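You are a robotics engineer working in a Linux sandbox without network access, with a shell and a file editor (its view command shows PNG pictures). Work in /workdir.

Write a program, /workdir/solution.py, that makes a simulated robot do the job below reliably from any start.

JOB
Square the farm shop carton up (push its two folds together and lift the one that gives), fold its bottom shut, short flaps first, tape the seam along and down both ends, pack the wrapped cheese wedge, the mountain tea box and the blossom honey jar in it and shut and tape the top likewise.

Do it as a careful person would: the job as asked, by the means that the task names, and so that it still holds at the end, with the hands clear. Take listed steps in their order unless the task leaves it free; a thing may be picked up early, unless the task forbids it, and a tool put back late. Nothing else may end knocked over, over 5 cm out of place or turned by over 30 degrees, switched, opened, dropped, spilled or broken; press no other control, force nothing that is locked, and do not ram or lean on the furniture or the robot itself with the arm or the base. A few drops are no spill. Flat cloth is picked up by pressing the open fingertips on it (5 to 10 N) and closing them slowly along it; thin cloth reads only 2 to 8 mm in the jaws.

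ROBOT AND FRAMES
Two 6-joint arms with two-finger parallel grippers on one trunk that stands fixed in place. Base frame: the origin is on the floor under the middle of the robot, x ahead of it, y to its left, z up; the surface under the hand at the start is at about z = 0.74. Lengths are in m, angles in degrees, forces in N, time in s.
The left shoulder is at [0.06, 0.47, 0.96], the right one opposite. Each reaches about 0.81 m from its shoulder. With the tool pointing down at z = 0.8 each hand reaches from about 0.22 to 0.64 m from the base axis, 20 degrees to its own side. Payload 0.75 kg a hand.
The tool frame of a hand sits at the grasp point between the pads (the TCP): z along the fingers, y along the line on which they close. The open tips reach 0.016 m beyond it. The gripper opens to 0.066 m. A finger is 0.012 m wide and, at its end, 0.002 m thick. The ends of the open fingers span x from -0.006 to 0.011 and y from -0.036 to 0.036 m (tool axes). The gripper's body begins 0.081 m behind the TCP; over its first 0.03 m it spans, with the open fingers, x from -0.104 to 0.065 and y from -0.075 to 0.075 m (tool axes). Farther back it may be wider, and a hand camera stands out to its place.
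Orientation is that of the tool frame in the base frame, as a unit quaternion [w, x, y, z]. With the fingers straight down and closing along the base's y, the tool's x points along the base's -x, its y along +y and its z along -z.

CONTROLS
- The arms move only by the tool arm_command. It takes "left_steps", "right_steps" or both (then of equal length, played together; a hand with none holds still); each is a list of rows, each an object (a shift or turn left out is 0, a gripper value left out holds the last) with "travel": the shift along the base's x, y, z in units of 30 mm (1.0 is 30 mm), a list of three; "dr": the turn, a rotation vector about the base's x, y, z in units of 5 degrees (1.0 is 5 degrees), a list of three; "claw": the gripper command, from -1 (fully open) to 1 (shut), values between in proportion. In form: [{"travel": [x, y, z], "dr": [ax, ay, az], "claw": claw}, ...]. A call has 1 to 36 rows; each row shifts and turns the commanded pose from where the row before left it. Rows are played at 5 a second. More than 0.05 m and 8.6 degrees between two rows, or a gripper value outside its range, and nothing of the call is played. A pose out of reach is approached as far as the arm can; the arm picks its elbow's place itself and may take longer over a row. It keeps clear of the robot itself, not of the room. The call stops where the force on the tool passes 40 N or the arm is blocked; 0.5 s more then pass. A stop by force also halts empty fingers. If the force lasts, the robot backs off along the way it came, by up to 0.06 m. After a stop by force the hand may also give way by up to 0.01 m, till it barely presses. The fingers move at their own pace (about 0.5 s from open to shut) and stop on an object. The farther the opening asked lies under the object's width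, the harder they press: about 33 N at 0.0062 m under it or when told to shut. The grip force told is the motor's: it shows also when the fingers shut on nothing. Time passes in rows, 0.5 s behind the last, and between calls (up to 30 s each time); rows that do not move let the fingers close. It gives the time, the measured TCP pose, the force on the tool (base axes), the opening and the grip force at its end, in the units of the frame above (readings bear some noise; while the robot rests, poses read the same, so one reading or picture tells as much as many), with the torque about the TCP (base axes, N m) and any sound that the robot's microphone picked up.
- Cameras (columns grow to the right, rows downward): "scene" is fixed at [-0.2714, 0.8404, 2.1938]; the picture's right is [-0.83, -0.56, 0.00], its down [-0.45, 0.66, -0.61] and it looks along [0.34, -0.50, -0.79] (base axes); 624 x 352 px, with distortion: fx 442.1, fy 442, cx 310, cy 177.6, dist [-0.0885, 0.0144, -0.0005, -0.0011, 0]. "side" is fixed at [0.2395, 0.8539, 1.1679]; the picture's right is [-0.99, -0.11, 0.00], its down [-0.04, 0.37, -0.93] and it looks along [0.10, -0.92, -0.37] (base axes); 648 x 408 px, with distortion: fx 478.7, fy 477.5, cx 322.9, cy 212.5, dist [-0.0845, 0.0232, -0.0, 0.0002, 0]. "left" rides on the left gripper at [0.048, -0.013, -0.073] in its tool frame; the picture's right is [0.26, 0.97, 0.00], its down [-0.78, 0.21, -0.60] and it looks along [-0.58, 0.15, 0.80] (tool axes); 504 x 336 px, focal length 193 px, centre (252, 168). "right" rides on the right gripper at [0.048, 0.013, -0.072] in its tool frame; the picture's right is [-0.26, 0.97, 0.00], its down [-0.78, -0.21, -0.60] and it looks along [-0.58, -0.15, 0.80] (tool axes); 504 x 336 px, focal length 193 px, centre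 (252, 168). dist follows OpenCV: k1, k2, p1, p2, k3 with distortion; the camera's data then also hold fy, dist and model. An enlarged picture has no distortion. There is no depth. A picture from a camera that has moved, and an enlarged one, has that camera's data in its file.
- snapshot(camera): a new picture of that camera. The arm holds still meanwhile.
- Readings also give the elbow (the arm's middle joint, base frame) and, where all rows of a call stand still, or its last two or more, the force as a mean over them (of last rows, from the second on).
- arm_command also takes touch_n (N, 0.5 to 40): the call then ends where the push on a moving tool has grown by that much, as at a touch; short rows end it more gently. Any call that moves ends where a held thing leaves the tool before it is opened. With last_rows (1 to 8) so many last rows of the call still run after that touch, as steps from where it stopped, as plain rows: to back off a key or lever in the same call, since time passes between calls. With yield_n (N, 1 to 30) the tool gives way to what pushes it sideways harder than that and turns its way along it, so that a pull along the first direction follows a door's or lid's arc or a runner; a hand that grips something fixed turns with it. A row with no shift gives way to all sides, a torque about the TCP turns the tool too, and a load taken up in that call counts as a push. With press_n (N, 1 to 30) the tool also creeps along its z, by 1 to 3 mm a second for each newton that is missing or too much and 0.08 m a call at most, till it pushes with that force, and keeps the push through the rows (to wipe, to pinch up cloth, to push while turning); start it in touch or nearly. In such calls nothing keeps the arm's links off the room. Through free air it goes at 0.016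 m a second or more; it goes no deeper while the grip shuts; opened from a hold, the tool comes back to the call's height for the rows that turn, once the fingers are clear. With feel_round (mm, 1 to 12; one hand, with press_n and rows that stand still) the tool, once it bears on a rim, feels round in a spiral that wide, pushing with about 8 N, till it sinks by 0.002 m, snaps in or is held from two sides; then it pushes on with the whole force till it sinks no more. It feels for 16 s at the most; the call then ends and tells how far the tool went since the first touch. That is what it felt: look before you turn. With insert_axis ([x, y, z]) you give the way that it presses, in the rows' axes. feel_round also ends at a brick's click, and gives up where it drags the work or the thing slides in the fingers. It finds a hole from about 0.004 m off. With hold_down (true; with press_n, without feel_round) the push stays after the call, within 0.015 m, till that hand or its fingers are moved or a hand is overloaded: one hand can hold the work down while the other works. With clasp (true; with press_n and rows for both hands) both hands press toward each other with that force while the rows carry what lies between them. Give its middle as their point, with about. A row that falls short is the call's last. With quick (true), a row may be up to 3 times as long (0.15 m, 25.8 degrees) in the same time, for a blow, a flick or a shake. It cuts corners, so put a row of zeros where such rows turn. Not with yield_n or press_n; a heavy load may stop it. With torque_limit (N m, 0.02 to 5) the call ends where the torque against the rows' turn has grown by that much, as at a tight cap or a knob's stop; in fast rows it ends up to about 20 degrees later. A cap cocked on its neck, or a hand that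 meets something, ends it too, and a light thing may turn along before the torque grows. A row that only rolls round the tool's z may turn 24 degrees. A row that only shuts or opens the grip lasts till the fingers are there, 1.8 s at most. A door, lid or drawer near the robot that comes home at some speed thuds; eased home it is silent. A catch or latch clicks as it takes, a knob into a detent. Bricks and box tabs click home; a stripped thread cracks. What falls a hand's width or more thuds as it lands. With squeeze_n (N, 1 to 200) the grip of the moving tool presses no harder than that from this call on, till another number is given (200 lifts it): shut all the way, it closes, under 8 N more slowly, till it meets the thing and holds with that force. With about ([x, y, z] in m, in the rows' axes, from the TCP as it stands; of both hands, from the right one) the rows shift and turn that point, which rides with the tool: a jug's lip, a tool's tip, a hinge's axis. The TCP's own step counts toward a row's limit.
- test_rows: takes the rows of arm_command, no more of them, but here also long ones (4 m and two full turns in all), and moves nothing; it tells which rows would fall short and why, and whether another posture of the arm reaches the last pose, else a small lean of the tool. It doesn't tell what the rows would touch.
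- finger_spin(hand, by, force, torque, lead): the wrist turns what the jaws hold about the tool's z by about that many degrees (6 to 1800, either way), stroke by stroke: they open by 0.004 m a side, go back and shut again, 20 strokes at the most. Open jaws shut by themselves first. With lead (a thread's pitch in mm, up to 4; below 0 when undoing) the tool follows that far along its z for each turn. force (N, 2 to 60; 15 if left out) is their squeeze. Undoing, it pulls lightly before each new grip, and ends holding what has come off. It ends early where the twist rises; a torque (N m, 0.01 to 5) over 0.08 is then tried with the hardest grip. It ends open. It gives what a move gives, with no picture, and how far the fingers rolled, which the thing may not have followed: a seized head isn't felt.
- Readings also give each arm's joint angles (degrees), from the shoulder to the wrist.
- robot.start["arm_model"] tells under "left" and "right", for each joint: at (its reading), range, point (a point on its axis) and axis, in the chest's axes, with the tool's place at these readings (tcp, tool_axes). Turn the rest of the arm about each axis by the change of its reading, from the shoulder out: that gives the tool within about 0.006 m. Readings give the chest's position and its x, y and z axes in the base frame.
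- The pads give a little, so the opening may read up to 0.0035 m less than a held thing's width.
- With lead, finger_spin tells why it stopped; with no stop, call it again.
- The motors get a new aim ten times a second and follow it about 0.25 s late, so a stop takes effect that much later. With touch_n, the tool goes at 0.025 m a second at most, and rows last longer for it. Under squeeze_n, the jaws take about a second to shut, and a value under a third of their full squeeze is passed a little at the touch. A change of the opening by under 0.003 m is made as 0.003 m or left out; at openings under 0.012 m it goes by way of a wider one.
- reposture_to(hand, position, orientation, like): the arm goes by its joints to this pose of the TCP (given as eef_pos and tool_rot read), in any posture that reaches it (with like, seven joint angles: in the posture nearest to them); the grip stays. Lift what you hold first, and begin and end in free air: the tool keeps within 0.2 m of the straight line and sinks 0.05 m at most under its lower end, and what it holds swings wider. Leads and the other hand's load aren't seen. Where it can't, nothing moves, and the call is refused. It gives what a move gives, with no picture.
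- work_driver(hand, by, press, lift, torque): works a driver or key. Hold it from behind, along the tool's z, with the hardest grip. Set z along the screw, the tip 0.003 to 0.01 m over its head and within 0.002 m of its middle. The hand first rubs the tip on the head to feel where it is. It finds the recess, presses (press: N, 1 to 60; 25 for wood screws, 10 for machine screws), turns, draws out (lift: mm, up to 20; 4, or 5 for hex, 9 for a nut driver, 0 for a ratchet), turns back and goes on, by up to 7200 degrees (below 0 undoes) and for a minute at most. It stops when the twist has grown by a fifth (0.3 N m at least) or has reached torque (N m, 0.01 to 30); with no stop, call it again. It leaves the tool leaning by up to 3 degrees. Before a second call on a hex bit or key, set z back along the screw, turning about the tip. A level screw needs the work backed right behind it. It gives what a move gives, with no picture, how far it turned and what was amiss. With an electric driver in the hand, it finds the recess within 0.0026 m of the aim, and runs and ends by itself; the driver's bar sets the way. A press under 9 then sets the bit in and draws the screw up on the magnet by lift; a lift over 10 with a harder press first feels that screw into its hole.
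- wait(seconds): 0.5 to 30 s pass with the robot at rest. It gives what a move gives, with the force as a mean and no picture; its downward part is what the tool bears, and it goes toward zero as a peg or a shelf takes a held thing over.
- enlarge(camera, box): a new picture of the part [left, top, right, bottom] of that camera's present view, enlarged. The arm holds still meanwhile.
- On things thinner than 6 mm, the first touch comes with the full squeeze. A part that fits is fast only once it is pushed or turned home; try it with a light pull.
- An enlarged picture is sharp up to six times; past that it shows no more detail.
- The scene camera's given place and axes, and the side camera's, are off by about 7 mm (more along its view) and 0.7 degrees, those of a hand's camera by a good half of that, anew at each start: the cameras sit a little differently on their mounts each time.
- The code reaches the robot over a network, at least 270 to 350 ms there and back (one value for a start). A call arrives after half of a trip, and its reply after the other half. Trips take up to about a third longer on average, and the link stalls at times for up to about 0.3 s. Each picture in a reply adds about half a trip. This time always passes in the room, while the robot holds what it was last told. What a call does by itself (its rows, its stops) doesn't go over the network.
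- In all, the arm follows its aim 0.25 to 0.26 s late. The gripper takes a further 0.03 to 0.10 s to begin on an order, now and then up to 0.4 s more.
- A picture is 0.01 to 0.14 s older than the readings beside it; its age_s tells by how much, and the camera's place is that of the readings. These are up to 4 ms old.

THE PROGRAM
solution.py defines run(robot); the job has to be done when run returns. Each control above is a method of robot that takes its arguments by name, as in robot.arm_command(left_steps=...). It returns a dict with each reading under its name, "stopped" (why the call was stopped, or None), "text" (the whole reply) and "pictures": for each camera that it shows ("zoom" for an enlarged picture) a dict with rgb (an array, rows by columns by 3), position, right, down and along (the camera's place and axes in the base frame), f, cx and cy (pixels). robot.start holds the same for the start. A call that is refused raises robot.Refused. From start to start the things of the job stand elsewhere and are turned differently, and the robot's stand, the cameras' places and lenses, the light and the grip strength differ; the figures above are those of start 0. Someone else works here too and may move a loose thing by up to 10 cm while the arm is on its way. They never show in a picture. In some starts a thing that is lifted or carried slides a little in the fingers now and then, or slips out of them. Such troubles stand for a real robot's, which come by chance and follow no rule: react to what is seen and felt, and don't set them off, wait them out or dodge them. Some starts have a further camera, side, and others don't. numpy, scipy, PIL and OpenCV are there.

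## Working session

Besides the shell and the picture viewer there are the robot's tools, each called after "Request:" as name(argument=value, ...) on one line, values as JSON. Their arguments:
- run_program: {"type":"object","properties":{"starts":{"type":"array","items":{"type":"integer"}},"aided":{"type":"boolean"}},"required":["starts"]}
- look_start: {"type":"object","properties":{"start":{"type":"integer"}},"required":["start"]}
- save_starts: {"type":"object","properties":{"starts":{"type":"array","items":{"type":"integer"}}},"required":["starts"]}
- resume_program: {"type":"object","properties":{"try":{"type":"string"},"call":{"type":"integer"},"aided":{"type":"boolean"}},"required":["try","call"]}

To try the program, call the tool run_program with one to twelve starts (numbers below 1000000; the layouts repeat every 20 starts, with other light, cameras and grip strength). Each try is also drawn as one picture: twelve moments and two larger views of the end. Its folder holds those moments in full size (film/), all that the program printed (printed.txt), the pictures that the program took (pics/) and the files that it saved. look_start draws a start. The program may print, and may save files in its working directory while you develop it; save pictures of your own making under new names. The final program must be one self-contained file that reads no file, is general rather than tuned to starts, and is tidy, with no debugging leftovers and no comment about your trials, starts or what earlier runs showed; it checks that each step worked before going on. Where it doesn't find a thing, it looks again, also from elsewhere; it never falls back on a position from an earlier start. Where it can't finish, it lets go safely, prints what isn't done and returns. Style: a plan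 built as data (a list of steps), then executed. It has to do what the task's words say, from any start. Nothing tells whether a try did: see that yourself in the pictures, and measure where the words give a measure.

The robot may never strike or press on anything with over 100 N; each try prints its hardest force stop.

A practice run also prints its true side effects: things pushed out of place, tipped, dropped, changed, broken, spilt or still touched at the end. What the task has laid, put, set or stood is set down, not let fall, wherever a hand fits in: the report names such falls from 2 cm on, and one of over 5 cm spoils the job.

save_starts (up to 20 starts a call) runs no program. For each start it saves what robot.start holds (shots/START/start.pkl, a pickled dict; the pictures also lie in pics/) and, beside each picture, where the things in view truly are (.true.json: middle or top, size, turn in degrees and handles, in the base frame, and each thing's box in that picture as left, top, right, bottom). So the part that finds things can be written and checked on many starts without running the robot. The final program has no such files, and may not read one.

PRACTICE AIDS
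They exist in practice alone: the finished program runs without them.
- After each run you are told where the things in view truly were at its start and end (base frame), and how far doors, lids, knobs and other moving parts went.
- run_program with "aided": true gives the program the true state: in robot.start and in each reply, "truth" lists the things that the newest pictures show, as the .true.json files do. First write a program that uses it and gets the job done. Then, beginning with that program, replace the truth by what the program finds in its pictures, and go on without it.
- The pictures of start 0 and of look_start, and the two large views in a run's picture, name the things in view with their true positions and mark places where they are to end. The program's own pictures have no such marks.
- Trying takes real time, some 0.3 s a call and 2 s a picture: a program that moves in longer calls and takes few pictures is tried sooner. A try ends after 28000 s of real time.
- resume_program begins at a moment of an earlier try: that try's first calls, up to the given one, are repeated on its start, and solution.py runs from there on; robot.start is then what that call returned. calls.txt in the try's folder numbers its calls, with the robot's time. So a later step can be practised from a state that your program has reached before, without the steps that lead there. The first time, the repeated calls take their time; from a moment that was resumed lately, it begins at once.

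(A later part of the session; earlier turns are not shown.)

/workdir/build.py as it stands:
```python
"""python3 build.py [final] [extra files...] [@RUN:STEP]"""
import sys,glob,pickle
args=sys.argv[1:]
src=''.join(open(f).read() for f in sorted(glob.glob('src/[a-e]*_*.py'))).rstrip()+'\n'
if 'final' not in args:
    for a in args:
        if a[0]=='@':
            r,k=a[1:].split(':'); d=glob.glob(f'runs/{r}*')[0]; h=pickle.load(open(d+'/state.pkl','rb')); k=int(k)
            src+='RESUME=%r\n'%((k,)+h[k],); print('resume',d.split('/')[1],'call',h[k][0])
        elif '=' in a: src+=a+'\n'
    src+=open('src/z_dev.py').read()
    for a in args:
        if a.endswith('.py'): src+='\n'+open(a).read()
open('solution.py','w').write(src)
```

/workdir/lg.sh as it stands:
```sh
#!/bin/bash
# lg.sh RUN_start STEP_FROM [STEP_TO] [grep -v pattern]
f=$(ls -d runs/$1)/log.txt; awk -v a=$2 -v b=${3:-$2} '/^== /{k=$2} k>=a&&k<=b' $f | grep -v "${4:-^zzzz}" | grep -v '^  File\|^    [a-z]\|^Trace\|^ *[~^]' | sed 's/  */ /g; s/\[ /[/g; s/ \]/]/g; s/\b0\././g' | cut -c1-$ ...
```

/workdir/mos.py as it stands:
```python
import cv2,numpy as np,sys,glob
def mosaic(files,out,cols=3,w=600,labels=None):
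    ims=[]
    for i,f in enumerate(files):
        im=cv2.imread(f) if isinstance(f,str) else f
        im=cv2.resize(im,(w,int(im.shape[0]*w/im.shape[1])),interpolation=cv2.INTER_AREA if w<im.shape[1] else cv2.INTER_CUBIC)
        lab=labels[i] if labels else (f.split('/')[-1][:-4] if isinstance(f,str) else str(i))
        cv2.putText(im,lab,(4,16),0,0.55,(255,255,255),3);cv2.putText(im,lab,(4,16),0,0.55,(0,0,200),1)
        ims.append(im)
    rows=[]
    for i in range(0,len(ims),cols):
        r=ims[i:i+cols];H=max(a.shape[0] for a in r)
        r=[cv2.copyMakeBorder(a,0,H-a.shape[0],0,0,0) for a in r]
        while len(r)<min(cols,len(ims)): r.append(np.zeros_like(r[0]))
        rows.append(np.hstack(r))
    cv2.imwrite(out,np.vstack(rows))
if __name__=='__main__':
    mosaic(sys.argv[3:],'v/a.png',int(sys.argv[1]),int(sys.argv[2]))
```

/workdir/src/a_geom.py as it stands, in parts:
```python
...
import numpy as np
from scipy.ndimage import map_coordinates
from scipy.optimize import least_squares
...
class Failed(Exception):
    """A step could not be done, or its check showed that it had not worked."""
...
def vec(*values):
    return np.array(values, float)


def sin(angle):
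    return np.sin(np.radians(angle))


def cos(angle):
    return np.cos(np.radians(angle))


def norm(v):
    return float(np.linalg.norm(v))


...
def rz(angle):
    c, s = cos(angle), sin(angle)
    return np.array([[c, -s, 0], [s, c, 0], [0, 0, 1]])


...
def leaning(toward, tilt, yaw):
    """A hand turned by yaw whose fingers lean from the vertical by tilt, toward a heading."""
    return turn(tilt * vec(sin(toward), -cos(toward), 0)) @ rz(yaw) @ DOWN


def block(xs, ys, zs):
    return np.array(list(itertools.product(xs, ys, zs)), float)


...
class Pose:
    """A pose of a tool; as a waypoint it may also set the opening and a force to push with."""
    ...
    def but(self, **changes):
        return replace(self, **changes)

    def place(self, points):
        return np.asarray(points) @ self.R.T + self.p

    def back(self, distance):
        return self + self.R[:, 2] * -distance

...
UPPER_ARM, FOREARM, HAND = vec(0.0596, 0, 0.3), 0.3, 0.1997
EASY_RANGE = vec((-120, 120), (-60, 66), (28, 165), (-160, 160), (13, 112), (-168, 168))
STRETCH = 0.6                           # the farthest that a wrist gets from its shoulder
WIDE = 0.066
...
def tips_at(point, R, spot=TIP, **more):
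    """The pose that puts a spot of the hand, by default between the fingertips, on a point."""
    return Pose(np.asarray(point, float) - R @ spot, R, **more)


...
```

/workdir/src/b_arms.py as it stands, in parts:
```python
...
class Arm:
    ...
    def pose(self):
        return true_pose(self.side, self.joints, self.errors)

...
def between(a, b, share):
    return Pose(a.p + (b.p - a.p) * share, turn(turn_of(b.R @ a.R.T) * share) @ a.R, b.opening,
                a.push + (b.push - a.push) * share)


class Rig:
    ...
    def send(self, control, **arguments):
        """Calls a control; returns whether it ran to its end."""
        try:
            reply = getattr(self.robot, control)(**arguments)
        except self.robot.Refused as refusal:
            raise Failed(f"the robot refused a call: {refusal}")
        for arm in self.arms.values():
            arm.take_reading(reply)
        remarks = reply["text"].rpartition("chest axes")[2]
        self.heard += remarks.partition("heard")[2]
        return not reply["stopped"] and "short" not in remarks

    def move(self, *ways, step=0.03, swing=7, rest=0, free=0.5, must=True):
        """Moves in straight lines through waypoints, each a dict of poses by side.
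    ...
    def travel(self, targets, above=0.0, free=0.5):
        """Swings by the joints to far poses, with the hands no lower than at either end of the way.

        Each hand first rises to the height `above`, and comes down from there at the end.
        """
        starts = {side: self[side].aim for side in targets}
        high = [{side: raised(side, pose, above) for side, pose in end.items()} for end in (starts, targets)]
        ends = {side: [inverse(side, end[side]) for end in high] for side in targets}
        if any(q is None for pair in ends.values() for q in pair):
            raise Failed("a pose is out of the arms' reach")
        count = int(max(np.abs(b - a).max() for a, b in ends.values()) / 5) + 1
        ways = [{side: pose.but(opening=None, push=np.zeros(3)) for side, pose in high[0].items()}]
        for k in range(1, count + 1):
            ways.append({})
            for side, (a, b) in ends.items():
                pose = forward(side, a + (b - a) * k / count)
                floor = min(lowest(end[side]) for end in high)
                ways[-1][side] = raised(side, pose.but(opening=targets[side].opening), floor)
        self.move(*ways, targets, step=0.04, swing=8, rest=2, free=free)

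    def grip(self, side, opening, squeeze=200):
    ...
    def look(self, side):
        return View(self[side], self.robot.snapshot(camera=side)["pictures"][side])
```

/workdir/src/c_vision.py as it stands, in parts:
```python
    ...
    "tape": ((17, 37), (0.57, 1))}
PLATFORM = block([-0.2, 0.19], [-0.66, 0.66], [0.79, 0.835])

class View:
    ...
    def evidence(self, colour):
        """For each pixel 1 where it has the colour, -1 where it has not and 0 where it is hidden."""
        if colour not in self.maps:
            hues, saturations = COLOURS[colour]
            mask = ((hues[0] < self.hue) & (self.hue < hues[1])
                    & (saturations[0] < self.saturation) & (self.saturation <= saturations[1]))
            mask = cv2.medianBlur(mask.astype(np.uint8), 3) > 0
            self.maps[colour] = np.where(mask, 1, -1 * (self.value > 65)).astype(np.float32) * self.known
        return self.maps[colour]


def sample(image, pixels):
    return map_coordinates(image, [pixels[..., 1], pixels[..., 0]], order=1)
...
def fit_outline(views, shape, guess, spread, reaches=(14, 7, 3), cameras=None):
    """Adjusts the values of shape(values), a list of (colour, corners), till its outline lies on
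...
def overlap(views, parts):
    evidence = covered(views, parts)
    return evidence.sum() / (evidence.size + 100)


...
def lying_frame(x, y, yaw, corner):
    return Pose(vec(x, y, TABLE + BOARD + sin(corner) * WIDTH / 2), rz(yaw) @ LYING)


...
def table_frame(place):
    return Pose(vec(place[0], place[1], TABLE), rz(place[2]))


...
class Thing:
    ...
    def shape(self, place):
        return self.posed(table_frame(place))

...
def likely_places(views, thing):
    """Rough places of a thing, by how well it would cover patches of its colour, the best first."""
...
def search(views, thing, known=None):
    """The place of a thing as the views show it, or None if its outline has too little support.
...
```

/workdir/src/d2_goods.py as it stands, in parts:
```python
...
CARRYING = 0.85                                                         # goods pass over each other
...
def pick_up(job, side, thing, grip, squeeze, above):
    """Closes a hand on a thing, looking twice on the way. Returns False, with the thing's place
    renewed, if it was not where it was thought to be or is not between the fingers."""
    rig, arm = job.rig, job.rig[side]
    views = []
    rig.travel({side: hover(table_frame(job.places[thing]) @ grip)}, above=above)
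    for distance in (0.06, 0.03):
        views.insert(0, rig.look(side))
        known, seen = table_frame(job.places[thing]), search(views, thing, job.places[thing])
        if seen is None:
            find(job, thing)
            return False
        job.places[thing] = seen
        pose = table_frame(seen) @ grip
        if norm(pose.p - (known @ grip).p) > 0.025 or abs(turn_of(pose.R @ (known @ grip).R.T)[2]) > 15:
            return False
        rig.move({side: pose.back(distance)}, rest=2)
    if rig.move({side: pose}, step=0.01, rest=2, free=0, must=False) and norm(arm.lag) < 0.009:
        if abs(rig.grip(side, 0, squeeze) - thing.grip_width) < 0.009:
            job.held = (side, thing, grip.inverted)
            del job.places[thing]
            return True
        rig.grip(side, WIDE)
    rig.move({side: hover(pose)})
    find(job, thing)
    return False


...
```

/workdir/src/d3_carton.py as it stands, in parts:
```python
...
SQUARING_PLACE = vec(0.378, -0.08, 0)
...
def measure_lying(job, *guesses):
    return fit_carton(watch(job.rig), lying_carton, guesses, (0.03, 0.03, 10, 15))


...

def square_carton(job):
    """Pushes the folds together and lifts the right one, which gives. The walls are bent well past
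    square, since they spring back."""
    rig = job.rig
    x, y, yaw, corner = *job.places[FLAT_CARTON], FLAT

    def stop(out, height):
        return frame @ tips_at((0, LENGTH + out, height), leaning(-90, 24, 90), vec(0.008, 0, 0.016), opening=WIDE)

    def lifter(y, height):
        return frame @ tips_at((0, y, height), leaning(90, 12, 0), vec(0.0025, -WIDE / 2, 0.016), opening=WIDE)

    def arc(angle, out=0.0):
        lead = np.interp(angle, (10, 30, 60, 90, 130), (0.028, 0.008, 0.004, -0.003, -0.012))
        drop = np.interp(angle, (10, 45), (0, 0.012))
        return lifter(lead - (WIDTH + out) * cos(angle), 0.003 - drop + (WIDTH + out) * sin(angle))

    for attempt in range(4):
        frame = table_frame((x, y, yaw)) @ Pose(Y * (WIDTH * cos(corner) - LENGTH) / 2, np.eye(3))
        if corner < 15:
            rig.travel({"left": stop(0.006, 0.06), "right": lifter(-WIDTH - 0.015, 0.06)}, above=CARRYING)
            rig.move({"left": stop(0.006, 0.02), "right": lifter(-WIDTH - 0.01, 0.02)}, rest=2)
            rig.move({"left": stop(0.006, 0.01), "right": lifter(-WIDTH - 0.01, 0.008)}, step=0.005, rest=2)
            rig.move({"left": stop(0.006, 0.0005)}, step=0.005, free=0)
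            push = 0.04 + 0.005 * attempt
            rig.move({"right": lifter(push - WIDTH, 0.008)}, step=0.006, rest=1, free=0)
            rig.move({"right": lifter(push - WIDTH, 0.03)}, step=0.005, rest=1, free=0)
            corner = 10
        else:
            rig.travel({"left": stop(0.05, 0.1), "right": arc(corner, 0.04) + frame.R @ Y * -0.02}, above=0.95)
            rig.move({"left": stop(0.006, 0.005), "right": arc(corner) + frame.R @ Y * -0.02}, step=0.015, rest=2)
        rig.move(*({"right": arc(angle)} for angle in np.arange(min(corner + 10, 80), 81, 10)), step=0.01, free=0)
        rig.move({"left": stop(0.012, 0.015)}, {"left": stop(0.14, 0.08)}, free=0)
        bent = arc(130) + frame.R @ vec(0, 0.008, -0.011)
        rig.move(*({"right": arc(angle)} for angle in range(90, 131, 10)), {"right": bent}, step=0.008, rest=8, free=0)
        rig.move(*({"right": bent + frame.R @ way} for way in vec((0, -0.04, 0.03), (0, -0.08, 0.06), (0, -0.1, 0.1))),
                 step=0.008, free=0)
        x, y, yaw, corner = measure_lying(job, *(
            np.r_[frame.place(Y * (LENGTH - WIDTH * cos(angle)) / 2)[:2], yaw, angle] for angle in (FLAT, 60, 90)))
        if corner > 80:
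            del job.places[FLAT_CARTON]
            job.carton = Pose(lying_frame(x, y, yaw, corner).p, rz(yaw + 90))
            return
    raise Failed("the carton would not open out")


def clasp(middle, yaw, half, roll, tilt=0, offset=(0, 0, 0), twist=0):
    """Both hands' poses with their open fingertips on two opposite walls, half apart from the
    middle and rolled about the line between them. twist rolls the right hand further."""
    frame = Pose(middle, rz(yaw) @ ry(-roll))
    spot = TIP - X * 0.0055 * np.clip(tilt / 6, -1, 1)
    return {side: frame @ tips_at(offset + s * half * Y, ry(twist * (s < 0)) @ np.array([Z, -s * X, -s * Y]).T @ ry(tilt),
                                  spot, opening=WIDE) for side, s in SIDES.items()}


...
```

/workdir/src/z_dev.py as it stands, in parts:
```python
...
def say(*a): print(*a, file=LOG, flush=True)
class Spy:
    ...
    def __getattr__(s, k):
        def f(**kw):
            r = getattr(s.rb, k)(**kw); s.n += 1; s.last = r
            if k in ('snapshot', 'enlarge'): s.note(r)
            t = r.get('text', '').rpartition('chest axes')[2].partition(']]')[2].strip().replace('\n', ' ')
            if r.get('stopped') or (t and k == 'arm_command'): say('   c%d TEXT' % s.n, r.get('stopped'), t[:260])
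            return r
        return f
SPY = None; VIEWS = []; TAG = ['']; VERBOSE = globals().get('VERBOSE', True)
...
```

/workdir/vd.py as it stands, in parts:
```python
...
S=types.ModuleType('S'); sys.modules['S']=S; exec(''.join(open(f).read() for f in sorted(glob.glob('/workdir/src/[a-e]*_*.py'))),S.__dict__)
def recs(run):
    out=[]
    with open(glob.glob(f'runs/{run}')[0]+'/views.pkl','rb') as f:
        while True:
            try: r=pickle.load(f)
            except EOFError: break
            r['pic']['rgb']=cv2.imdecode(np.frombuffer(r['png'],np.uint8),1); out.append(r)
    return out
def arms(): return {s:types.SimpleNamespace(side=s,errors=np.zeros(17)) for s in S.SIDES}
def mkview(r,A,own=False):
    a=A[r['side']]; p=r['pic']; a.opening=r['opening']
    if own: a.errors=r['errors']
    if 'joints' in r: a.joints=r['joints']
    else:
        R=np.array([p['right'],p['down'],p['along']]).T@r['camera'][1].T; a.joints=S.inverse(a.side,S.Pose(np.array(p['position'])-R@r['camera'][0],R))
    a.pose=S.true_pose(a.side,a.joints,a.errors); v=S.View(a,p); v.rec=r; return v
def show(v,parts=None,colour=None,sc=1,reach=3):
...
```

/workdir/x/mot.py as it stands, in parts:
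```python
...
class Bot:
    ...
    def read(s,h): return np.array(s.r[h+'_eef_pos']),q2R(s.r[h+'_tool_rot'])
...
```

Request:
run_program(starts=[0])

```text
start 0: the program ran to its end; ended at 16 s after 8 calls; force stops 0; side effects: none; picture: runs/051_start0/film.png
truly, at the start (base frame, m): farm shop carton middle [0.41, -0.09, 0.742], turned -112.0 degrees; wrapped cheese wedge middle [0.308, 0.318, 0.76], turned -118.0 degrees; farm shop carton inside top [0.369, -0.073, 0.818], turned -112.0 degrees; mountain tea box middle [0.448, 0.152, 0.76], turned 60.0 degrees; blossom honey jar middle [0.26, 0.132, 0.771], turned -87.0 degrees; farm shop carton back bottom flap middle [0.272, -0.195, 0.751], turned to 0.0 degrees (shut 90.0, open 0.0); farm shop carton front bottom flap middle [0.328, -0.056, 0.742], turned to 0.0 degrees (shut 90.0, open 0.0); farm shop carton back wall middle [0.354, -0.229, 0.751], turned to 178.0 degrees (shut 90.0, open 0.0); farm shop carton left bottom flap middle [0.345, -0.025, 0.748], turned to 0.0 degrees (shut 90.0, open 0.0); farm shop carton left wall middle [0.423, -0.057, 0.748], turned to 2.0 degrees (shut 90.0, open 0.0); farm shop carton back top flap middle [0.436, -0.262, 0.751], turned to 0.0 degrees (shut 90.0, open 0.0); farm shop carton front top flap middle [0.493, -0.123, 0.742], turned to 0.0 degrees (shut 90.0, open 0.0); farm shop carton left top flap middle [0.502, -0.089, 0.748], turned to 0.0 degrees (shut 90.0, open 0.0); leaflet middle [0.66, -0.177, 0.873], turned -91.0 degrees; red tape gun middle [0.365, -0.506, 0.769], turned 28.0 degrees
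truly, at the end (base frame, m): farm shop carton middle [0.41, -0.09, 0.742], turned -112.0 degrees; wrapped cheese wedge middle [0.308, 0.318, 0.76], turned -118.0 degrees; farm shop carton inside top [0.369, -0.073, 0.818], turned -112.0 degrees; mountain tea box middle [0.448, 0.152, 0.76], turned 60.0 degrees; blossom honey jar middle [0.26, 0.132, 0.771], turned -87.0 degrees; farm shop carton back bottom flap middle [0.272, -0.195, 0.751], turned to 0.0 degrees (shut 90.0, open 0.0); farm shop carton front bottom flap middle [0.328, -0.056, 0.742], turned to 0.0 degrees (shut 90.0, open 0.0); farm shop carton back wall middle [0.354, -0.229, 0.751], turned to 178.0 degrees (shut 90.0, open 0.0); farm shop carton left bottom flap middle [0.345, -0.025, 0.748], turned to 0.0 degrees (shut 90.0, open 0.0); farm shop carton left wall middle [0.423, -0.057, 0.748], turned to 2.0 degrees (shut 90.0, open 0.0); farm shop carton back top flap middle [0.436, -0.262, 0.751], turned to 0.0 degrees (shut 90.0, open 0.0); farm shop carton front top flap middle [0.493, -0.123, 0.742], turned to 0.0 degrees (shut 90.0, open 0.0); farm shop carton left top flap middle [0.502, -0.089, 0.748], turned to 0.0 degrees (shut 90.0, open 0.0); leaflet middle [0.66, -0.177, 0.873], turned -91.0 degrees; red tape gun middle [0.365, -0.506, 0.769], turned 28.0 degrees
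truly, parts that move: farm shop carton back bottom flap turns from 90 (shut) to 0 (open) degrees: 0 at the start, 0 to 0 on the way, 0 at the end; farm shop carton front bottom flap turns from 90 (shut) to 0 (open) degrees: 0 at the start, 0 to 0 on the way, 0 at the end; farm shop carton back wall turns from 90 (shut) to 0 (open) degrees: 178 at the start, 178 to 178 on the way, 178 at the end; farm shop carton left bottom flap turns from 90 (shut) to 0 (open) degrees: 0 at the start, 0 to 0 on the way, 0 at the end; farm shop carton left wall turns from 90 (shut) to 0 (open) degrees: 2 at the start, 2 to 2 on the way, 2 at the end; farm shop carton back top flap turns from 90 (shut) to 0 (open) degrees: 0 at the start, 0 to 0 on the way, 0 at the end; farm shop carton front top flap turns from 90 (shut) to 0 (open) degrees: 0 at the start, 0 to 0 on the way, 0 at the end; farm shop carton left top flap turns from 90 (shut) to 0 (open) degrees: 0 at the start, 0 to 0 on the way, 0 at the end
[0.3602, 0.2106, 1.0298] [-0.006, 0.002, 1.0, 0.004] {}
[0.5339, 0.2086, 1.0283] [-0.003, 0.001, 1.0, 0.002] {'left hand out of reach, approached as far as the arm can': 'row 4 (row 4: the arm is stretched; short by 0.007 m and 0.0 degrees)'}
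[0.533, 0.2088, 1.0207] [-0.015, 0.001, 1.0, 0.007] {}
[0.4453, 0.2108, 1.0241] [-0.012, 0.002, 1.0, 0.006] {}
[0.3552, 0.2119, 1.0235] [-0.012, 0.002, 1.0, 0.008] {}
[0.3543, 0.213, 1.0255] [-0.005, 0.92, -0.391, -0.015] {'left hand out of reach, approached as far as the arm can': 'row 17 (row 17: joint 6 at its end (1 is at the shoulder); short by 0.001 m and 8.0 degrees)'}
[0.3543, 0.213, 1.0258] [-0.004, 0.92, -0.391, -0.014] {}
[0.3546, 0.213, 1.0261] [0.0, 0.791, -0.611, -0.015] {}
{'stopped': None, 'text': 'left hand would fall short: row 5, 6, 7, 8, 9, 10, 11, 12, 13, 14 (row 5: the arm is stretched; short by 0.045 m and 0.0 degrees; no clear posture reaches the last pose from here)', 'left hand would fall short': 'row 5, 6, 7, 8, 9, 10, 11, 12, 13, 14 (row 5: the arm is stretched; short by 0.045 m and 0.0 degrees; no clear posture reaches the last pose from here)', 'pictures': {}}
```

```bash
cd /workdir; grep -r -h -o ".\{0,80\}heard.\{0,60\}" runs/03*/ runs/04*/ --include=*.txt | head -5; grep -n "heard\|text" x/mot.py x/lib.py | cut -c1-260; ./lg.sh 049_start3 0 1 | grep -v search | tail -30
```

```text
heard: snap None
   mean [0.36, 0.06, 2.94] heard: rip
   mean [1.52, -0.05, 2.96] heard: rip
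x/mot.py:70:            if 'reach' in s.r.get('text','') or 'short' in s.r.get('text',''): s.say('TEXT',s.r['text'][:300].replace('\n',' '))
x/mot.py:71:            if 'heard' in s.r.get('text',''): s.say('   HEARD',s.r['text'].split('heard')[-1][:60].strip())
 c78 l [.235 .21 .914] e [-64.6 -210.3 -145.6] [-5.4 -14.2 -19.7] F [4 -6 -4] w .0661 q [-61 -9 131 10 44 -36]
 c78 r [.129 -.393 .998] e [-171.4 27.1 -62.3] [47. 29.7 -15.2] F [5 -2 0] w .0661 q [-28 -34 149 31 110 -21]
 c79 l [.525 -.086 .769] e [-80.8 -147.8 -68.9] [.8 -11.3 -14.7] F [-13 16 5] w .0153 q [-52 70 37 13 29 -6]
 c80 l [.525 -.086 .764] e [-11.3 -107.5 -83.3] [.6 -11.7 -14.5] F [4 -5 2] w .0153 q [-52 70 38 14 28 -6]
 c81 l [.285 .316 .963] e [-14.7 -104.4 -96.7] [-3.4 -7.2 -16.9] F [7 -5 0] w .0655 q [-34 -18 128 0 61 -6]
 c82 l [.339 .194 .974] e [-13.8 -105.4 -96.9] [-6.8 -9. -14.8] F [-6 5 -2] w .0655 q [-37 -1 111 -18 55 20]
 c84 l [.285 .318 .963] e [-14.6 -102.1 -97.4] [-3. -7.1 -16.4] F [6 -4 0] w .0655 q [-34 -18 128 0 61 -7]
 c84 r [.126 -.392 .998] e [-173.8 27.8 -62.3] [47.2 30. -15.3] F [3 1 -1] w .0661 q [-29 -34 150 31 110 -21]
 c85 l [.588 -.03 .783] e [-16.2 -91.7 -54.9] [1.8 -10.2 -14.3] F [-15 15 4] w .0149 q [-44 70 34 2 33 10]
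 c86 l [.587 -.03 .775] e [52.7 -51.4 -72.4] [1.7 -10.4 -14.4] F [5 -3 2] w .0149 q [-44 70 35 3 31 9]
 c87 l [.35 .374 .974] e [49.6 -46.1 -86.4] [-2.7 -5.2 -16.6] F [4 -1 -1] w .0659 q [-17 -12 120 -3 65 12]
 c88 l [.407 .252 .985] e [53.9 -48.1 -85.6] [-5.2 -7.9 -14.7] F [-7 4 -2] w .0659 q [-24 4 101 -18 64 30]
 c90 l [.351 .374 .972] e [50.9 -46. -88.] [-2.4 -5.2 -16.3] F [8 -3 1] w .0659 q [-17 -11 120 -2 65 11]
 c90 r [.126 -.392 .997] e [-174. 27.9 -62.8] [47.2 30. -15.3] F [0 1 1] w .0661 q [-29 -34 150 31 110 -21]
 c91 l [.654 .112 .855] e [34.4 13.9 17.] [2.6 -5.1 -11.6] F [-20 12 5] w .0151 q [-30 68 19 -3 64 18]
 c92 l [.559 .167 .853] e [35.1 13.1 4.7] [2.8 -3.9 -11.6] F [3 -2 -6] w .0151 q [-30 36 80 -5 35 20]
 c93 l [.336 .432 1.073] e [35.9 11.6 13.] [-1.4 -2.3 -12.2] F [8 -1 3] w .0659 q [-7 -17 105 -2 88 17]
 c94 l [.372 .307 1.077] e [19.2 7.6 6.] [-1. -3.7 -5.6] F [-7 2 -4] w .0659 q [-20 -6 95 -14 84 20]
 c96 l [.519 .146 .922] e [3.7 19.8 30.5] [2.6 7.9 -12.3] F [-6 5 0] w .0659 q [-40 62 15 13 109 -83]
 c98 l [.524 .148 .83] e [1.6 14.3 2.2] [2.9 4.7 -6.1] F [15 -12 0] w .0659 q [-40 59 39 14 88 -94]
 c100 l [.354 .304 1.083] e [.9 3.7 11.6] [-.9 -8.5 -3.] F [9 -3 4] w .0659 q [-23 -12 100 -12 79 15]
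 c102 l [.515 .13 .897] e [-.5 4. 5.6] [.7 5.2 -1.4] F [-8 7 0] w .0659 q [-41 64 16 12 106 -96]
 c104 l [.522 .139 .816] e [.1 5. -11.8] [1.6 3.7 -.8] F [14 -12 -2] w .0659 q [-40 61 37 13 87 -100]
 c106 l [.522 .144 .79] e [-2.6 3. -8.7] [1.6 2.3 -.7] F [16 -15 -4] w .0659 q [-40 61 43 14 81 -103]
 c107 l [.527 .15 .772] e [-1. 1.7 1.7] [.3 .4 -.1] F [10 -9 -2] w .0659 q [-40 60 48 14 75 -105]
 c109 l [.518 .121 .906] e [2. -3.7 13.9] [-.1 -.9 -.3] F [-15 13 -3] w .0506 q [-42 58 27 15 97 -102]
 c110 l [.551 .157 .897] e [1.8 -3.1 5.9] [3.7 -4. .6] F [15 -13 -2] w .0506 q [-38 41 61 15 64 -41]
 c111 l [.576 .158 .807] e [1.1 -2. 11.9] [.9 -3.1 -.2] F [-13 8 3] w .0506 q [-35 51 60 13 54 -39]
 c112 l [.577 .16 .777] e [1.5 -.3 6.7] [.3 -1.8 -.2] F [-1 0 4] w .0506 q [-34 54 60 11 52 -39]
 c114 l [.548 .161 .886] e [-1.4 .6 -6.] [1. -1. -.4] F [1 -1 -6] w .0655 q [-36 41 63 11 63 -38]
```

```bash
cd /workdir; for s in 10 3 8 14; do echo == $s; ./lg.sh 049_start$s 0 1 | grep -v search | python3 -c "
import sys,re,numpy as np
prev={}
for l in sys.stdin:
    m=re.search(r'e \[([^\]]*)\] \[([^\]]*)\]',l)
    if not m: continue
    e=np.array(m[1].split(),float); r=np.array(m[2].split(),float); side=l.split()[1]
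    bad=np.linalg.norm(e)>25 or np.linalg.norm(r)>6
    if bad and not prev.get(side+'b'): print(prev.get(side),l,end='')
    prev[side]=l; prev[side+'b']=bad
"; done
```

```text
== 10
== 3
== 8
== 14Traceback (most recent call last):
  File "<string>", line 7, in <module>
    e=np.array(m[1].split(),float); r=np.array(m[2].split(),float); side=l.split()[1]
                                      ~~~~~~~~^^^^^^^^^^^^^^^^^^^^
ValueError: could not convert string to float: '-.'
Traceback (most recent call last):
  File "<string>", line 7, in <module>
    e=np.array(m[1].split(),float); r=np.array(m[2].split(),float); side=l.split()[1]
                                      ~~~~~~~~^^^^^^^^^^^^^^^^^^^^
ValueError: could not convert string to float: '-.'
Traceback (most recent call last):
  File "<string>", line 7, in <module>
    e=np.array(m[1].split(),float); r=np.array(m[2].split(),float); side=l.split()[1]
                                      ~~~~~~~~^^^^^^^^^^^^^^^^^^^^
ValueError: could not convert string to float: '-.'
Traceback (most recent call last):
  File "<string>", line 7, in <module>
    e=np.array(m[1].split(),float); r=np.array(m[2].split(),float); side=l.split()[1]
                                      ~~~~~~~~^^^^^^^^^^^^^^^^^^^^
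ValueError: could not convert string to float: '-.'
```

```bash
cd /workdir; for s in 10 3 8 14; do echo == $s; cat runs/049_start$s/log.txt | python3 -c "
import sys,re,numpy as np
prev={}
for l in sys.stdin:
    m=re.search(r'e \[([^\]]*)\] \[([^\]]*)\]',l)
    if not m or 'search' in l: continue
    l=re.sub(' +',' ',l)
    e=np.array(m[1].split(),float); r=np.array(m[2].split(),float); side=l.split()[1]
    bad=np.linalg.norm(e)>25 or np.linalg.norm(r)>6
    if bad and not prev.get(side+'b'): print(prev.get(side),l,end='')
    prev[side]=l; prev[side+'b']=bad
"; done; grep -n -i "reach\|body" runs/049_start3/calls.txt | head -5; head -5 runs/049_start3/calls.txt
```

```text
== 10
== 3
 c6 r [ 0.246 -0.444 0.978] e [-1.3 -0.4 1.7] [-0.1 -0.2 0.5] F [ 3 -1 3] w 0.0661 q [ -26 -50 152 35 65 -153]
  c9 r [ 0.235 -0.445 0.97 ] e [-0.4 1.4 1.1] [-24. -16.1 30.1] F [ 2 -3 1] w 0.0661 q [-41 -53 157 44 72 121]
 c76 l [0.235 0.21 0.913] e [ 2.8 -3.4 1.3] [-0.1 0.1 0.1] F [ 1 -1 -6] w 0.0661 q [-61 -9 131 10 44 -36]
  c78 l [0.235 0.21 0.914] e [ -64.6 -210.3 -145.6] [ -5.4 -14.2 -19.7] F [ 4 -6 -4] w 0.0661 q [-61 -9 131 10 44 -36]
== 8
 c20 r [ 0.233 -0.077 0.942] e [-4.6 -3. 0.1] [-1. -0.2 -0. ] F [-1 -4 1] w 0.0661 q [ 83 41 67 -41 112 -72]
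  c24 r [ 0.219 -0.418 0.969] e [-5.4 5.5 10.1] [-8.5 -3.2 19.6] F [ 4 -5 5] w 0.0661 q [-42 -47 157 47 82 108]
== 14
 c110 r [ 0.38 -0.239 0.769] e [-3. -1.3 -1.3] [-0.4 0.3 -0.1] F [-2 -2 3] w 0.066 q [ 28 27 115 26 34 15]
  c112 r [ 0.399 -0.211 0.771] e [ 15.7 -23.6 0.7] [-1. -0. -2.2] F [ -8 -18 12] w 0.066 q [ 30 30 108 23 37 23]
1 3.5 s arm_command
2 6.2 s arm_command
3 6.5 s snapshot
4 9.5 s arm_command
5 9.8 s snapshot
```

```bash
cd /workdir; ./lg.sh 049_start10 1 1 | grep search | head -20; cat > t10.py <<'E'
from vd import *
import sys
R=recs(sys.argv[1]); A=arms(); th=getattr(S,sys.argv[2]); ims=[]
for n in map(int,sys.argv[3:]):
    r=[r for r in R if r['n']==n][0]; v=mkview(r,A,True)
    pl=S.likely_places([v],th); fits=[S.fit_outline([v],th.shape,p,(0.05,0.05,30),(20,10,5,3)) for p in pl]
    t=[x for k,x in r['truth'].items() if k.endswith(th.name)]
    print(n,'true',t and (t[0]['centre'],t[0]['yaw']))
    for p,f in zip(pl,fits): print('  ',p,f.values,'sup %.2f'%f.support,f.matched,f.in_sight,[round(S.overlap([v],[q]),2) for q in th.shape(f.values)])
    f=max(fits,key=lambda f:f.support) if fits else None
    ims+=[show(v,None,None),show(v,th.shape(f.values) if f else None,th.parts[0][0])]
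mosaic(ims,'v/a.png',2,620)
E
python3 t10.py 049_start10 CHEESE 52
```

```text
 search c50 cheese wedge [.377 .281 -152.822] true ([.377, .276, .76], -153.0, 0)
 search c50 tea box [.528 .115 9.314] true ([.527, .107, .76], -171.0, 0)
 search c50 honey jar [.384 .116 -.168] true ([.384, .109, .771], -175.0, 0)
 search c52 cheese wedge None true ([.377, .276, .76], -153.0, 0)
 search c54 cheese wedge [.377 .281 -152.838] true ([.377, .276, .76], -153.0, 0)
 search c56 cheese wedge None true ([.377, .276, .76], -153.0, 0)
 search c58 cheese wedge [.376 .281 -152.805] true ([.377, .276, .76], -153.0, 0)
 search c60 cheese wedge None true ([.377, .276, .76], -153.0, 0)
 search c62 cheese wedge [.376 .281 -152.845] true ([.377, .276, .76], -153.0, 0)
 search c64 cheese wedge None true ([.377, .276, .76], -153.0, 0)
 search c66 cheese wedge [.377 .281 -152.803] true ([.377, .276, .76], -153.0, 0)
 search c68 cheese wedge None true ([.377, .276, .76], -153.0, 0)
 search c70 cheese wedge [.377 .281 -152.799] true ([.377, .276, .76], -153.0, 0)
 search c72 cheese wedge None true ([.377, .276, .76], -153.0, 0)
 search c74 cheese wedge [.377 .281 -152.787] true ([.377, .276, .76], -153.0, 0)
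 search c76 cheese wedge None true ([.377, .276, .76], -153.0, 0)
 search c78 cheese wedge [.377 .281 -152.898] true ([.377, .276, .76], -153.0, 0)
 search c80 cheese wedge None true ([.377, .276, .76], -153.0, 0)
 search c82 cheese wedge [.376 .281 -152.831] true ([.377, .276, .76], -153.0, 0)
 search c84 cheese wedge None true ([.377, .276, .76], -153.0, 0)
52 true ([0.377, 0.276, 0.76], -153.0)
```

View /workdir/v/a.png

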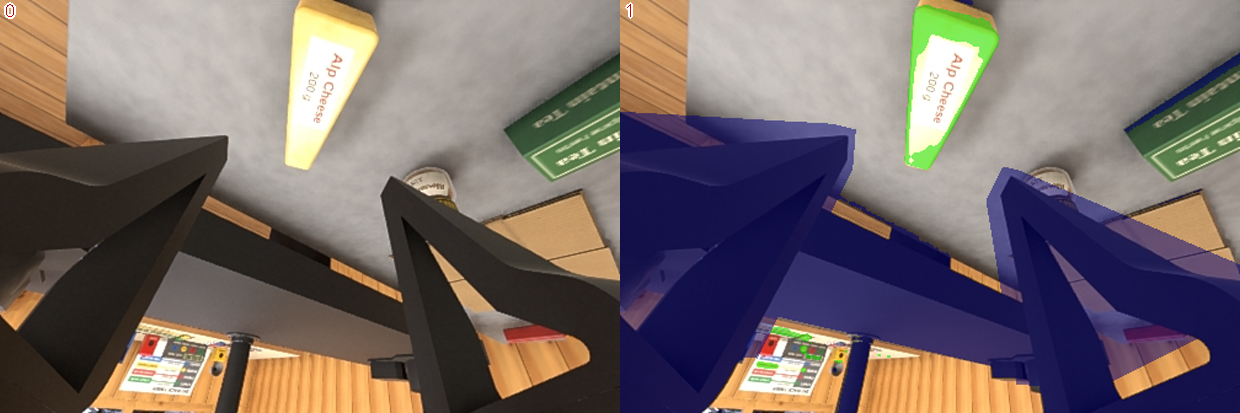

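```bash
cd /workdir; python3 - <<'E'
import re
p='src/c_vision.py'; s=open(p).read()
s=s.replace('''            mask = cv2.medianBlur(mask.astype(np.uint8), 3) > 0
            self.maps[colour] = np.where(mask, 1, -1 * (self.value > 65)).astype(np.float32) * self.known
''','''            mask = cv2.medianBlur(mask.astype(np.uint8), 3) > 0
            if colour in LABELLED:
                mask = binary_fill_holes(mask)
            telling = (self.value > 65) & ((self.value < 240) | (colour not in LABELLED))
            self.maps[colour] = np.where(mask, 1, -1 * telling).astype(np.float32) * self.known
''')
s=s.replace('''PLATFORM = block(''','''LABELLED = ("yellow", "green")          # things of these colours bear white print
PLATFORM = block(''',1)
open(p,'w').write(s)
p='src/a_geom.py'; s=open(p).read()
s=s.replace('import map_coordinates','import binary_fill_holes, map_coordinates')
open(p,'w').write(s)
E
python3 t10.py 049_start10 CHEESE 52; ./lg.sh 049_start3 1 1 | grep search | tail -8;  python3 t10.py 049_start3 TEA 97 99
```

```text
52 true ([0.377, 0.276, 0.76], -153.0)
   [  0.4    0.29 220.  ] [  0.38   0.28 207.16] sup 0.75 [50] [57] [np.float32(0.83)]
   [ 0.4   0.29 40.  ] [ 0.38  0.28 41.44] sup 0.43 [28] [55] [np.float32(0.69)]
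   [  0.4    0.29 200.  ] [  0.38   0.28 207.14] sup 0.73 [49] [57] [np.float32(0.83)]
   [ 0.4   0.29 20.  ] [ 0.38  0.28 13.5 ] sup 0.43 [30] [60] [np.float32(0.63)]
   [ 0.4   0.29 60.  ] [ 0.39  0.29 41.75] sup 0.37 [23] [53] [np.float32(0.72)]
 search c89 tea box [.619 .099 58.796] true ([.621, .094, .76], 58.0, 0)
 search c95 tea box [.527 .149 61.54] true ([.529, .146, .76], 61.0, 0)
 search c97 tea box [.53 .148 61.573] true ([.529, .146, .76], 61.0, 0)
 search c99 tea box None true ([.529, .146, .76], 61.0, 0)
 search c101 tea box [.528 .149 61.546] true ([.529, .146, .76], 61.0, 0)
 search c103 tea box [.529 .148 61.689] true ([.529, .146, .76], 61.0, 0)
 search c105 tea box [.528 .148 62.925] true ([.529, .146, .76], 61.0, 0)
 search c115 tea box [.577 .16 -.757] true ([.579, .158, .76], -1.0, 0)
97 true ([0.529, 0.146, 0.76], 61.0)
   [ 0.53  0.15 60.  ] [ 0.53  0.15 61.57] sup 0.82 [46] [46] [np.float32(0.97)]
   [ 0.53  0.15 80.  ] [ 0.53  0.15 61.59] sup 0.82 [46] [46] [np.float32(0.97)]
   [ 0.53  0.15 40.  ] [ 0.53  0.15 61.57] sup 0.82 [46] [46] [np.float32(0.97)]
   [  0.53   0.15 100.  ] [ 0.53  0.15 61.59] sup 0.82 [46] [46] [np.float32(0.97)]
   [ 0.53  0.15 20.  ] [ 0.53  0.15 61.52] sup 0.82 [46] [46] [np.float32(0.97)]
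99 true ([0.529, 0.146, 0.76], 61.0)
   [ 0.52  0.14 60.  ] [ 0.53  0.15 62.02] sup 0.82 [64] [68] [np.float32(0.93)]
   [ 0.52  0.14 80.  ] [ 0.53  0.15 62.03] sup 0.82 [64] [68] [np.float32(0.93)]
   [ 0.52  0.14 40.  ] [ 0.53  0.15 62.  ] sup 0.83 [65] [68] [np.float32(0.93)]
   [ 0.52  0.14 20.  ] [ 0.53  0.15 44.3 ] sup 0.14 [9] [55] [np.float32(0.69)]
   [  0.52   0.14 100.  ] [ 0.53  0.15 72.07] sup 0.16 [12] [65] [np.float32(0.79)]
```

```bash
cd /workdir; python3 - <<'E'
def sub(p,a,b,n=1):
    s=open(p).read(); assert s.count(a)>=1,(p,a); open(p,'w').write(s.replace(a,b) if n==0 else s.replace(a,b,n))
sub('src/b_arms.py','''        remarks = reply["text"].rpartition("chest axes")[2]
        self.heard += remarks.partition("heard")[2]
        return not reply["stopped"] and "short" not in remarks
''','''        self.heard += reply["text"].partition("heard")[2].partition("\\n")[0]
        return not reply["stopped"] and "out of reach" not in reply["text"]
''')
sub('src/b_arms.py','''        self.move(*ways, targets, step=0.04, swing=8, rest=2, free=free)
''','''        ways += [{side: between(high[1][side], pose, k / 10) for side, pose in targets.items()}
                 for k in range(1, 10) if any(high[1][side].p[2] > pose.p[2] + 0.1 for side, pose in targets.items())]
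        self.move(*ways, targets, step=0.03, swing=8, rest=2, free=free)
''')
sub('src/a_geom.py','EASY_RANGE = vec((-120, 120), (-60, 66), (28, 165), (-160, 160), (13, 112), (-168, 168))',
 'EASY_RANGE = vec((-120, 120), (-40, 66), (28, 146), (-160, 160), (13, 112), (-162, 162))')
sub('src/d2_goods.py','''    views = []
    rig.travel({side: hover''','''    rig.travel({side: hover''')
sub('src/d2_goods.py','''        views.insert(0, rig.look(side))
        known, seen = table_frame(job.places[thing]), search(views, thing, job.places[thing])
''','''        known, seen = table_frame(job.places[thing]), search([rig.look(side)], thing, job.places[thing])
''')
s=open('src/d3_carton.py').read()
a=s.index('def square_carton'); b=s.index('def clasp')
s=s[:a]+'''def square_carton(job):
    """Pushes the folds together and lifts the right one, which gives. The walls are bent well past
    square, since they spring back."""
    rig = job.rig
    x, y, yaw, corner = *job.places[FLAT_CARTON], FLAT

    def stop(out, height, lean=24):
        return frame @ tips_at((0, LENGTH + out, height), leaning(-90, lean, 90), vec(0.008, 0, 0.016), opening=WIDE)

    def lifter(y, height):
        return frame @ tips_at((0, y, height), leaning(90, 12, 0), vec(0.0025, -WIDE / 2, 0.016), opening=WIDE)

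    def arc(angle, out=0.0):
        lead = np.interp(angle, (10, 30, 60, 90, 130), (0.028, 0.008, 0.004, -0.003, -0.012))
        drop = np.interp(angle, (10, 45), (0, 0.012))
        return lifter(lead - (WIDTH + out) * cos(angle), 0.003 - drop + (WIDTH + out) * sin(angle))

    def both(angle):
        return {"left": stop(0.006, np.interp(angle, (20, 60), (0.0005, 0.007)), np.interp(angle, (20, 80), (24, 38))),
                "right": arc(angle)}

    for attempt in range(4):
        frame = table_frame((x, y, yaw)) @ Pose(Y * (WIDTH * cos(corner) - LENGTH) / 2, np.eye(3))
        if corner < 15:
            rig.travel({"left": stop(0.006, 0.06), "right": lifter(-WIDTH - 0.015, 0.06)}, above=CARRYING)
            rig.move({"left": stop(0.006, 0.02), "right": lifter(-WIDTH - 0.01, 0.02)}, rest=2)
            rig.move({"left": stop(0.006, 0.01), "right": lifter(-WIDTH - 0.01, 0.008)}, step=0.005, rest=2)
            rig.move({"left": stop(0.006, 0.0005)}, step=0.005, free=0)
            push = 0.04 + 0.005 * attempt
            rig.move({"right": lifter(push - WIDTH, 0.008)}, step=0.006, rest=1, free=0)
            rig.move({"right": lifter(push - WIDTH, 0.03)}, step=0.005, rest=1, free=0)
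            corner = 10
        else:
            rig.travel({"left": stop(0.05, 0.1), "right": arc(corner, 0.04) + frame.R @ Y * -0.02}, above=0.95)
            rig.move({"left": stop(0.015, 0.008), "right": arc(corner) + frame.R @ Y * -0.02}, step=0.015, rest=2)
            frame = table_frame(SQUARING_PLACE + Y * (WIDTH - LENGTH) / 2)
            rig.move({"left": stop(0.006, 0.008), "right": arc(corner) + Y * -0.01}, step=0.008, free=0)
        rig.move(*(both(angle) for angle in np.r_[corner + 10:100:10, 104]), step=0.01, free=0)
        rig.move({"left": stop(0.02, 0.015, 38), "right": arc(106).but(push=Z * -3)}, {"left": stop(0.14, 0.08)}, free=0)
        bent = arc(130) + frame.R @ vec(0, 0.008, -0.011)
        rig.move(*({"right": arc(angle).but(push=Z * -3)} for angle in (110, 120, 130)), {"right": bent.but(push=Z * -3)},
                 step=0.008, rest=8, free=0)
        rig.move(*({"right": bent + frame.R @ way} for way in vec((0, -0.04, 0.03), (0, -0.08, 0.06), (0, -0.1, 0.1))),
                 step=0.008, free=0)
        x, y, yaw, corner = measure_lying(job, *(
            np.r_[frame.place(Y * (LENGTH - WIDTH * cos(angle)) / 2)[:2], yaw, angle] for angle in (FLAT, 60, 90)))
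        if corner > 80:
            del job.places[FLAT_CARTON]
            job.carton = Pose(lying_frame(x, y, yaw, corner).p, rz(yaw + 90))
            return
    raise Failed("the carton would not open out")


'''+s[b:]
open('src/d3_carton.py','w').write(s)
sub('src/z_dev.py','''            t = r.get('text', '').rpartition('chest axes')[2].partition(']]')[2].strip().replace('\\n', ' ')
            if r.get('stopped') or (t and k == 'arm_command'): say('   c%d TEXT' % s.n, r.get('stopped'), t[:260])
''','''            t = {a: b for a, b in r.items() if not a.startswith(('left_', 'right_', 'chest', 'pictures', 'text', 'truth', 'clock', 'stopped')) and 'joints allow' not in a}
            if 'heard' in r.get('text', '') and 'heard' not in t: t['heard*'] = r['text'].partition('heard')[2][:60]
            if r.get('stopped') or (t and k != 'snapshot'): say('   c%d TEXT' % s.n, r.get('stopped'), str(t)[:260])
''')
E
python3 build.py && python3 dry2.py 0 1 2 3 4 5 6 7 8 9 10 11 12 13 14 15 16 17 18 19 2>&1 | grep -v "^calls" | cut -c1-150 | head -70
```

```text
0 cpu 4 clock 1023
   == 5 fold the bottom's !!! c88 ['gap 0.027']
1 cpu 4 clock 1080
   == 5 fold the bottom's !!! c104 ['gap 0.027']
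2 cpu 4 clock 1054
   == 5 fold the bottom's !!! c92 ['gap 0.027']
3 cpu 5 clock 1118
   == 1 set the goods asi slid tea box left 35 [-0.069 -0.04   0.   ]
   == 5 fold the bottom's !!! c108 ['gap 0.027']
4 cpu 4 clock 1068
   == 5 fold the bottom's !!! c100 ['gap 0.027']
5 cpu 4 clock 1037
   == 5 fold the bottom's !!! c89 ['gap 0.027']
6 cpu 4 clock 1032
   == 5 fold the bottom's !!! c89 ['gap 0.027']
7 cpu 5 clock 1036
   == 5 fold the bottom's !!! c89 ['gap 0.027']
8 cpu 5 clock 1049
   == 5 fold the bottom's !!! c92 ['gap 0.027']
9 cpu 5 clock 1028
   == 5 fold the bottom's !!! c89 ['gap 0.027']
10 cpu 5 clock 1020
   == 5 fold the bottom's !!! c89 ['gap 0.027']
11 cpu 5 clock 1027
   == 5 fold the bottom's !!! c88 ['gap 0.027']
12 cpu 5 clock 1028
   == 5 fold the bottom's !!! c87 ['gap 0.027']
13 cpu 5 clock 1056
   == 5 fold the bottom's !!! c100 ['gap 0.027']
14 cpu 4 clock 1034
   == 5 fold the bottom's !!! c90 ['gap 0.027']
15 cpu 5 clock 1043
   == 5 fold the bottom's !!! c91 ['gap 0.027']
16 cpu 5 clock 1077
   == 5 fold the bottom's !!! c104 ['gap 0.027']
17 cpu 5 clock 1096
   == 1 set the goods asi slid tea box right 35 [-0.069 -0.04   0.   ]
   == 5 fold the bottom's !!! c107 ['gap 0.027']
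18 cpu 5 clock 1054
   == 5 fold the bottom's !!! c89 ['gap 0.027']
19 cpu 4 clock 1037
   == 1 set the goods asi slid tea box left 25 [-0.025  0.043  0.   ]
   == 5 fold the bottom's !!! c92 ['gap 0.027']
```

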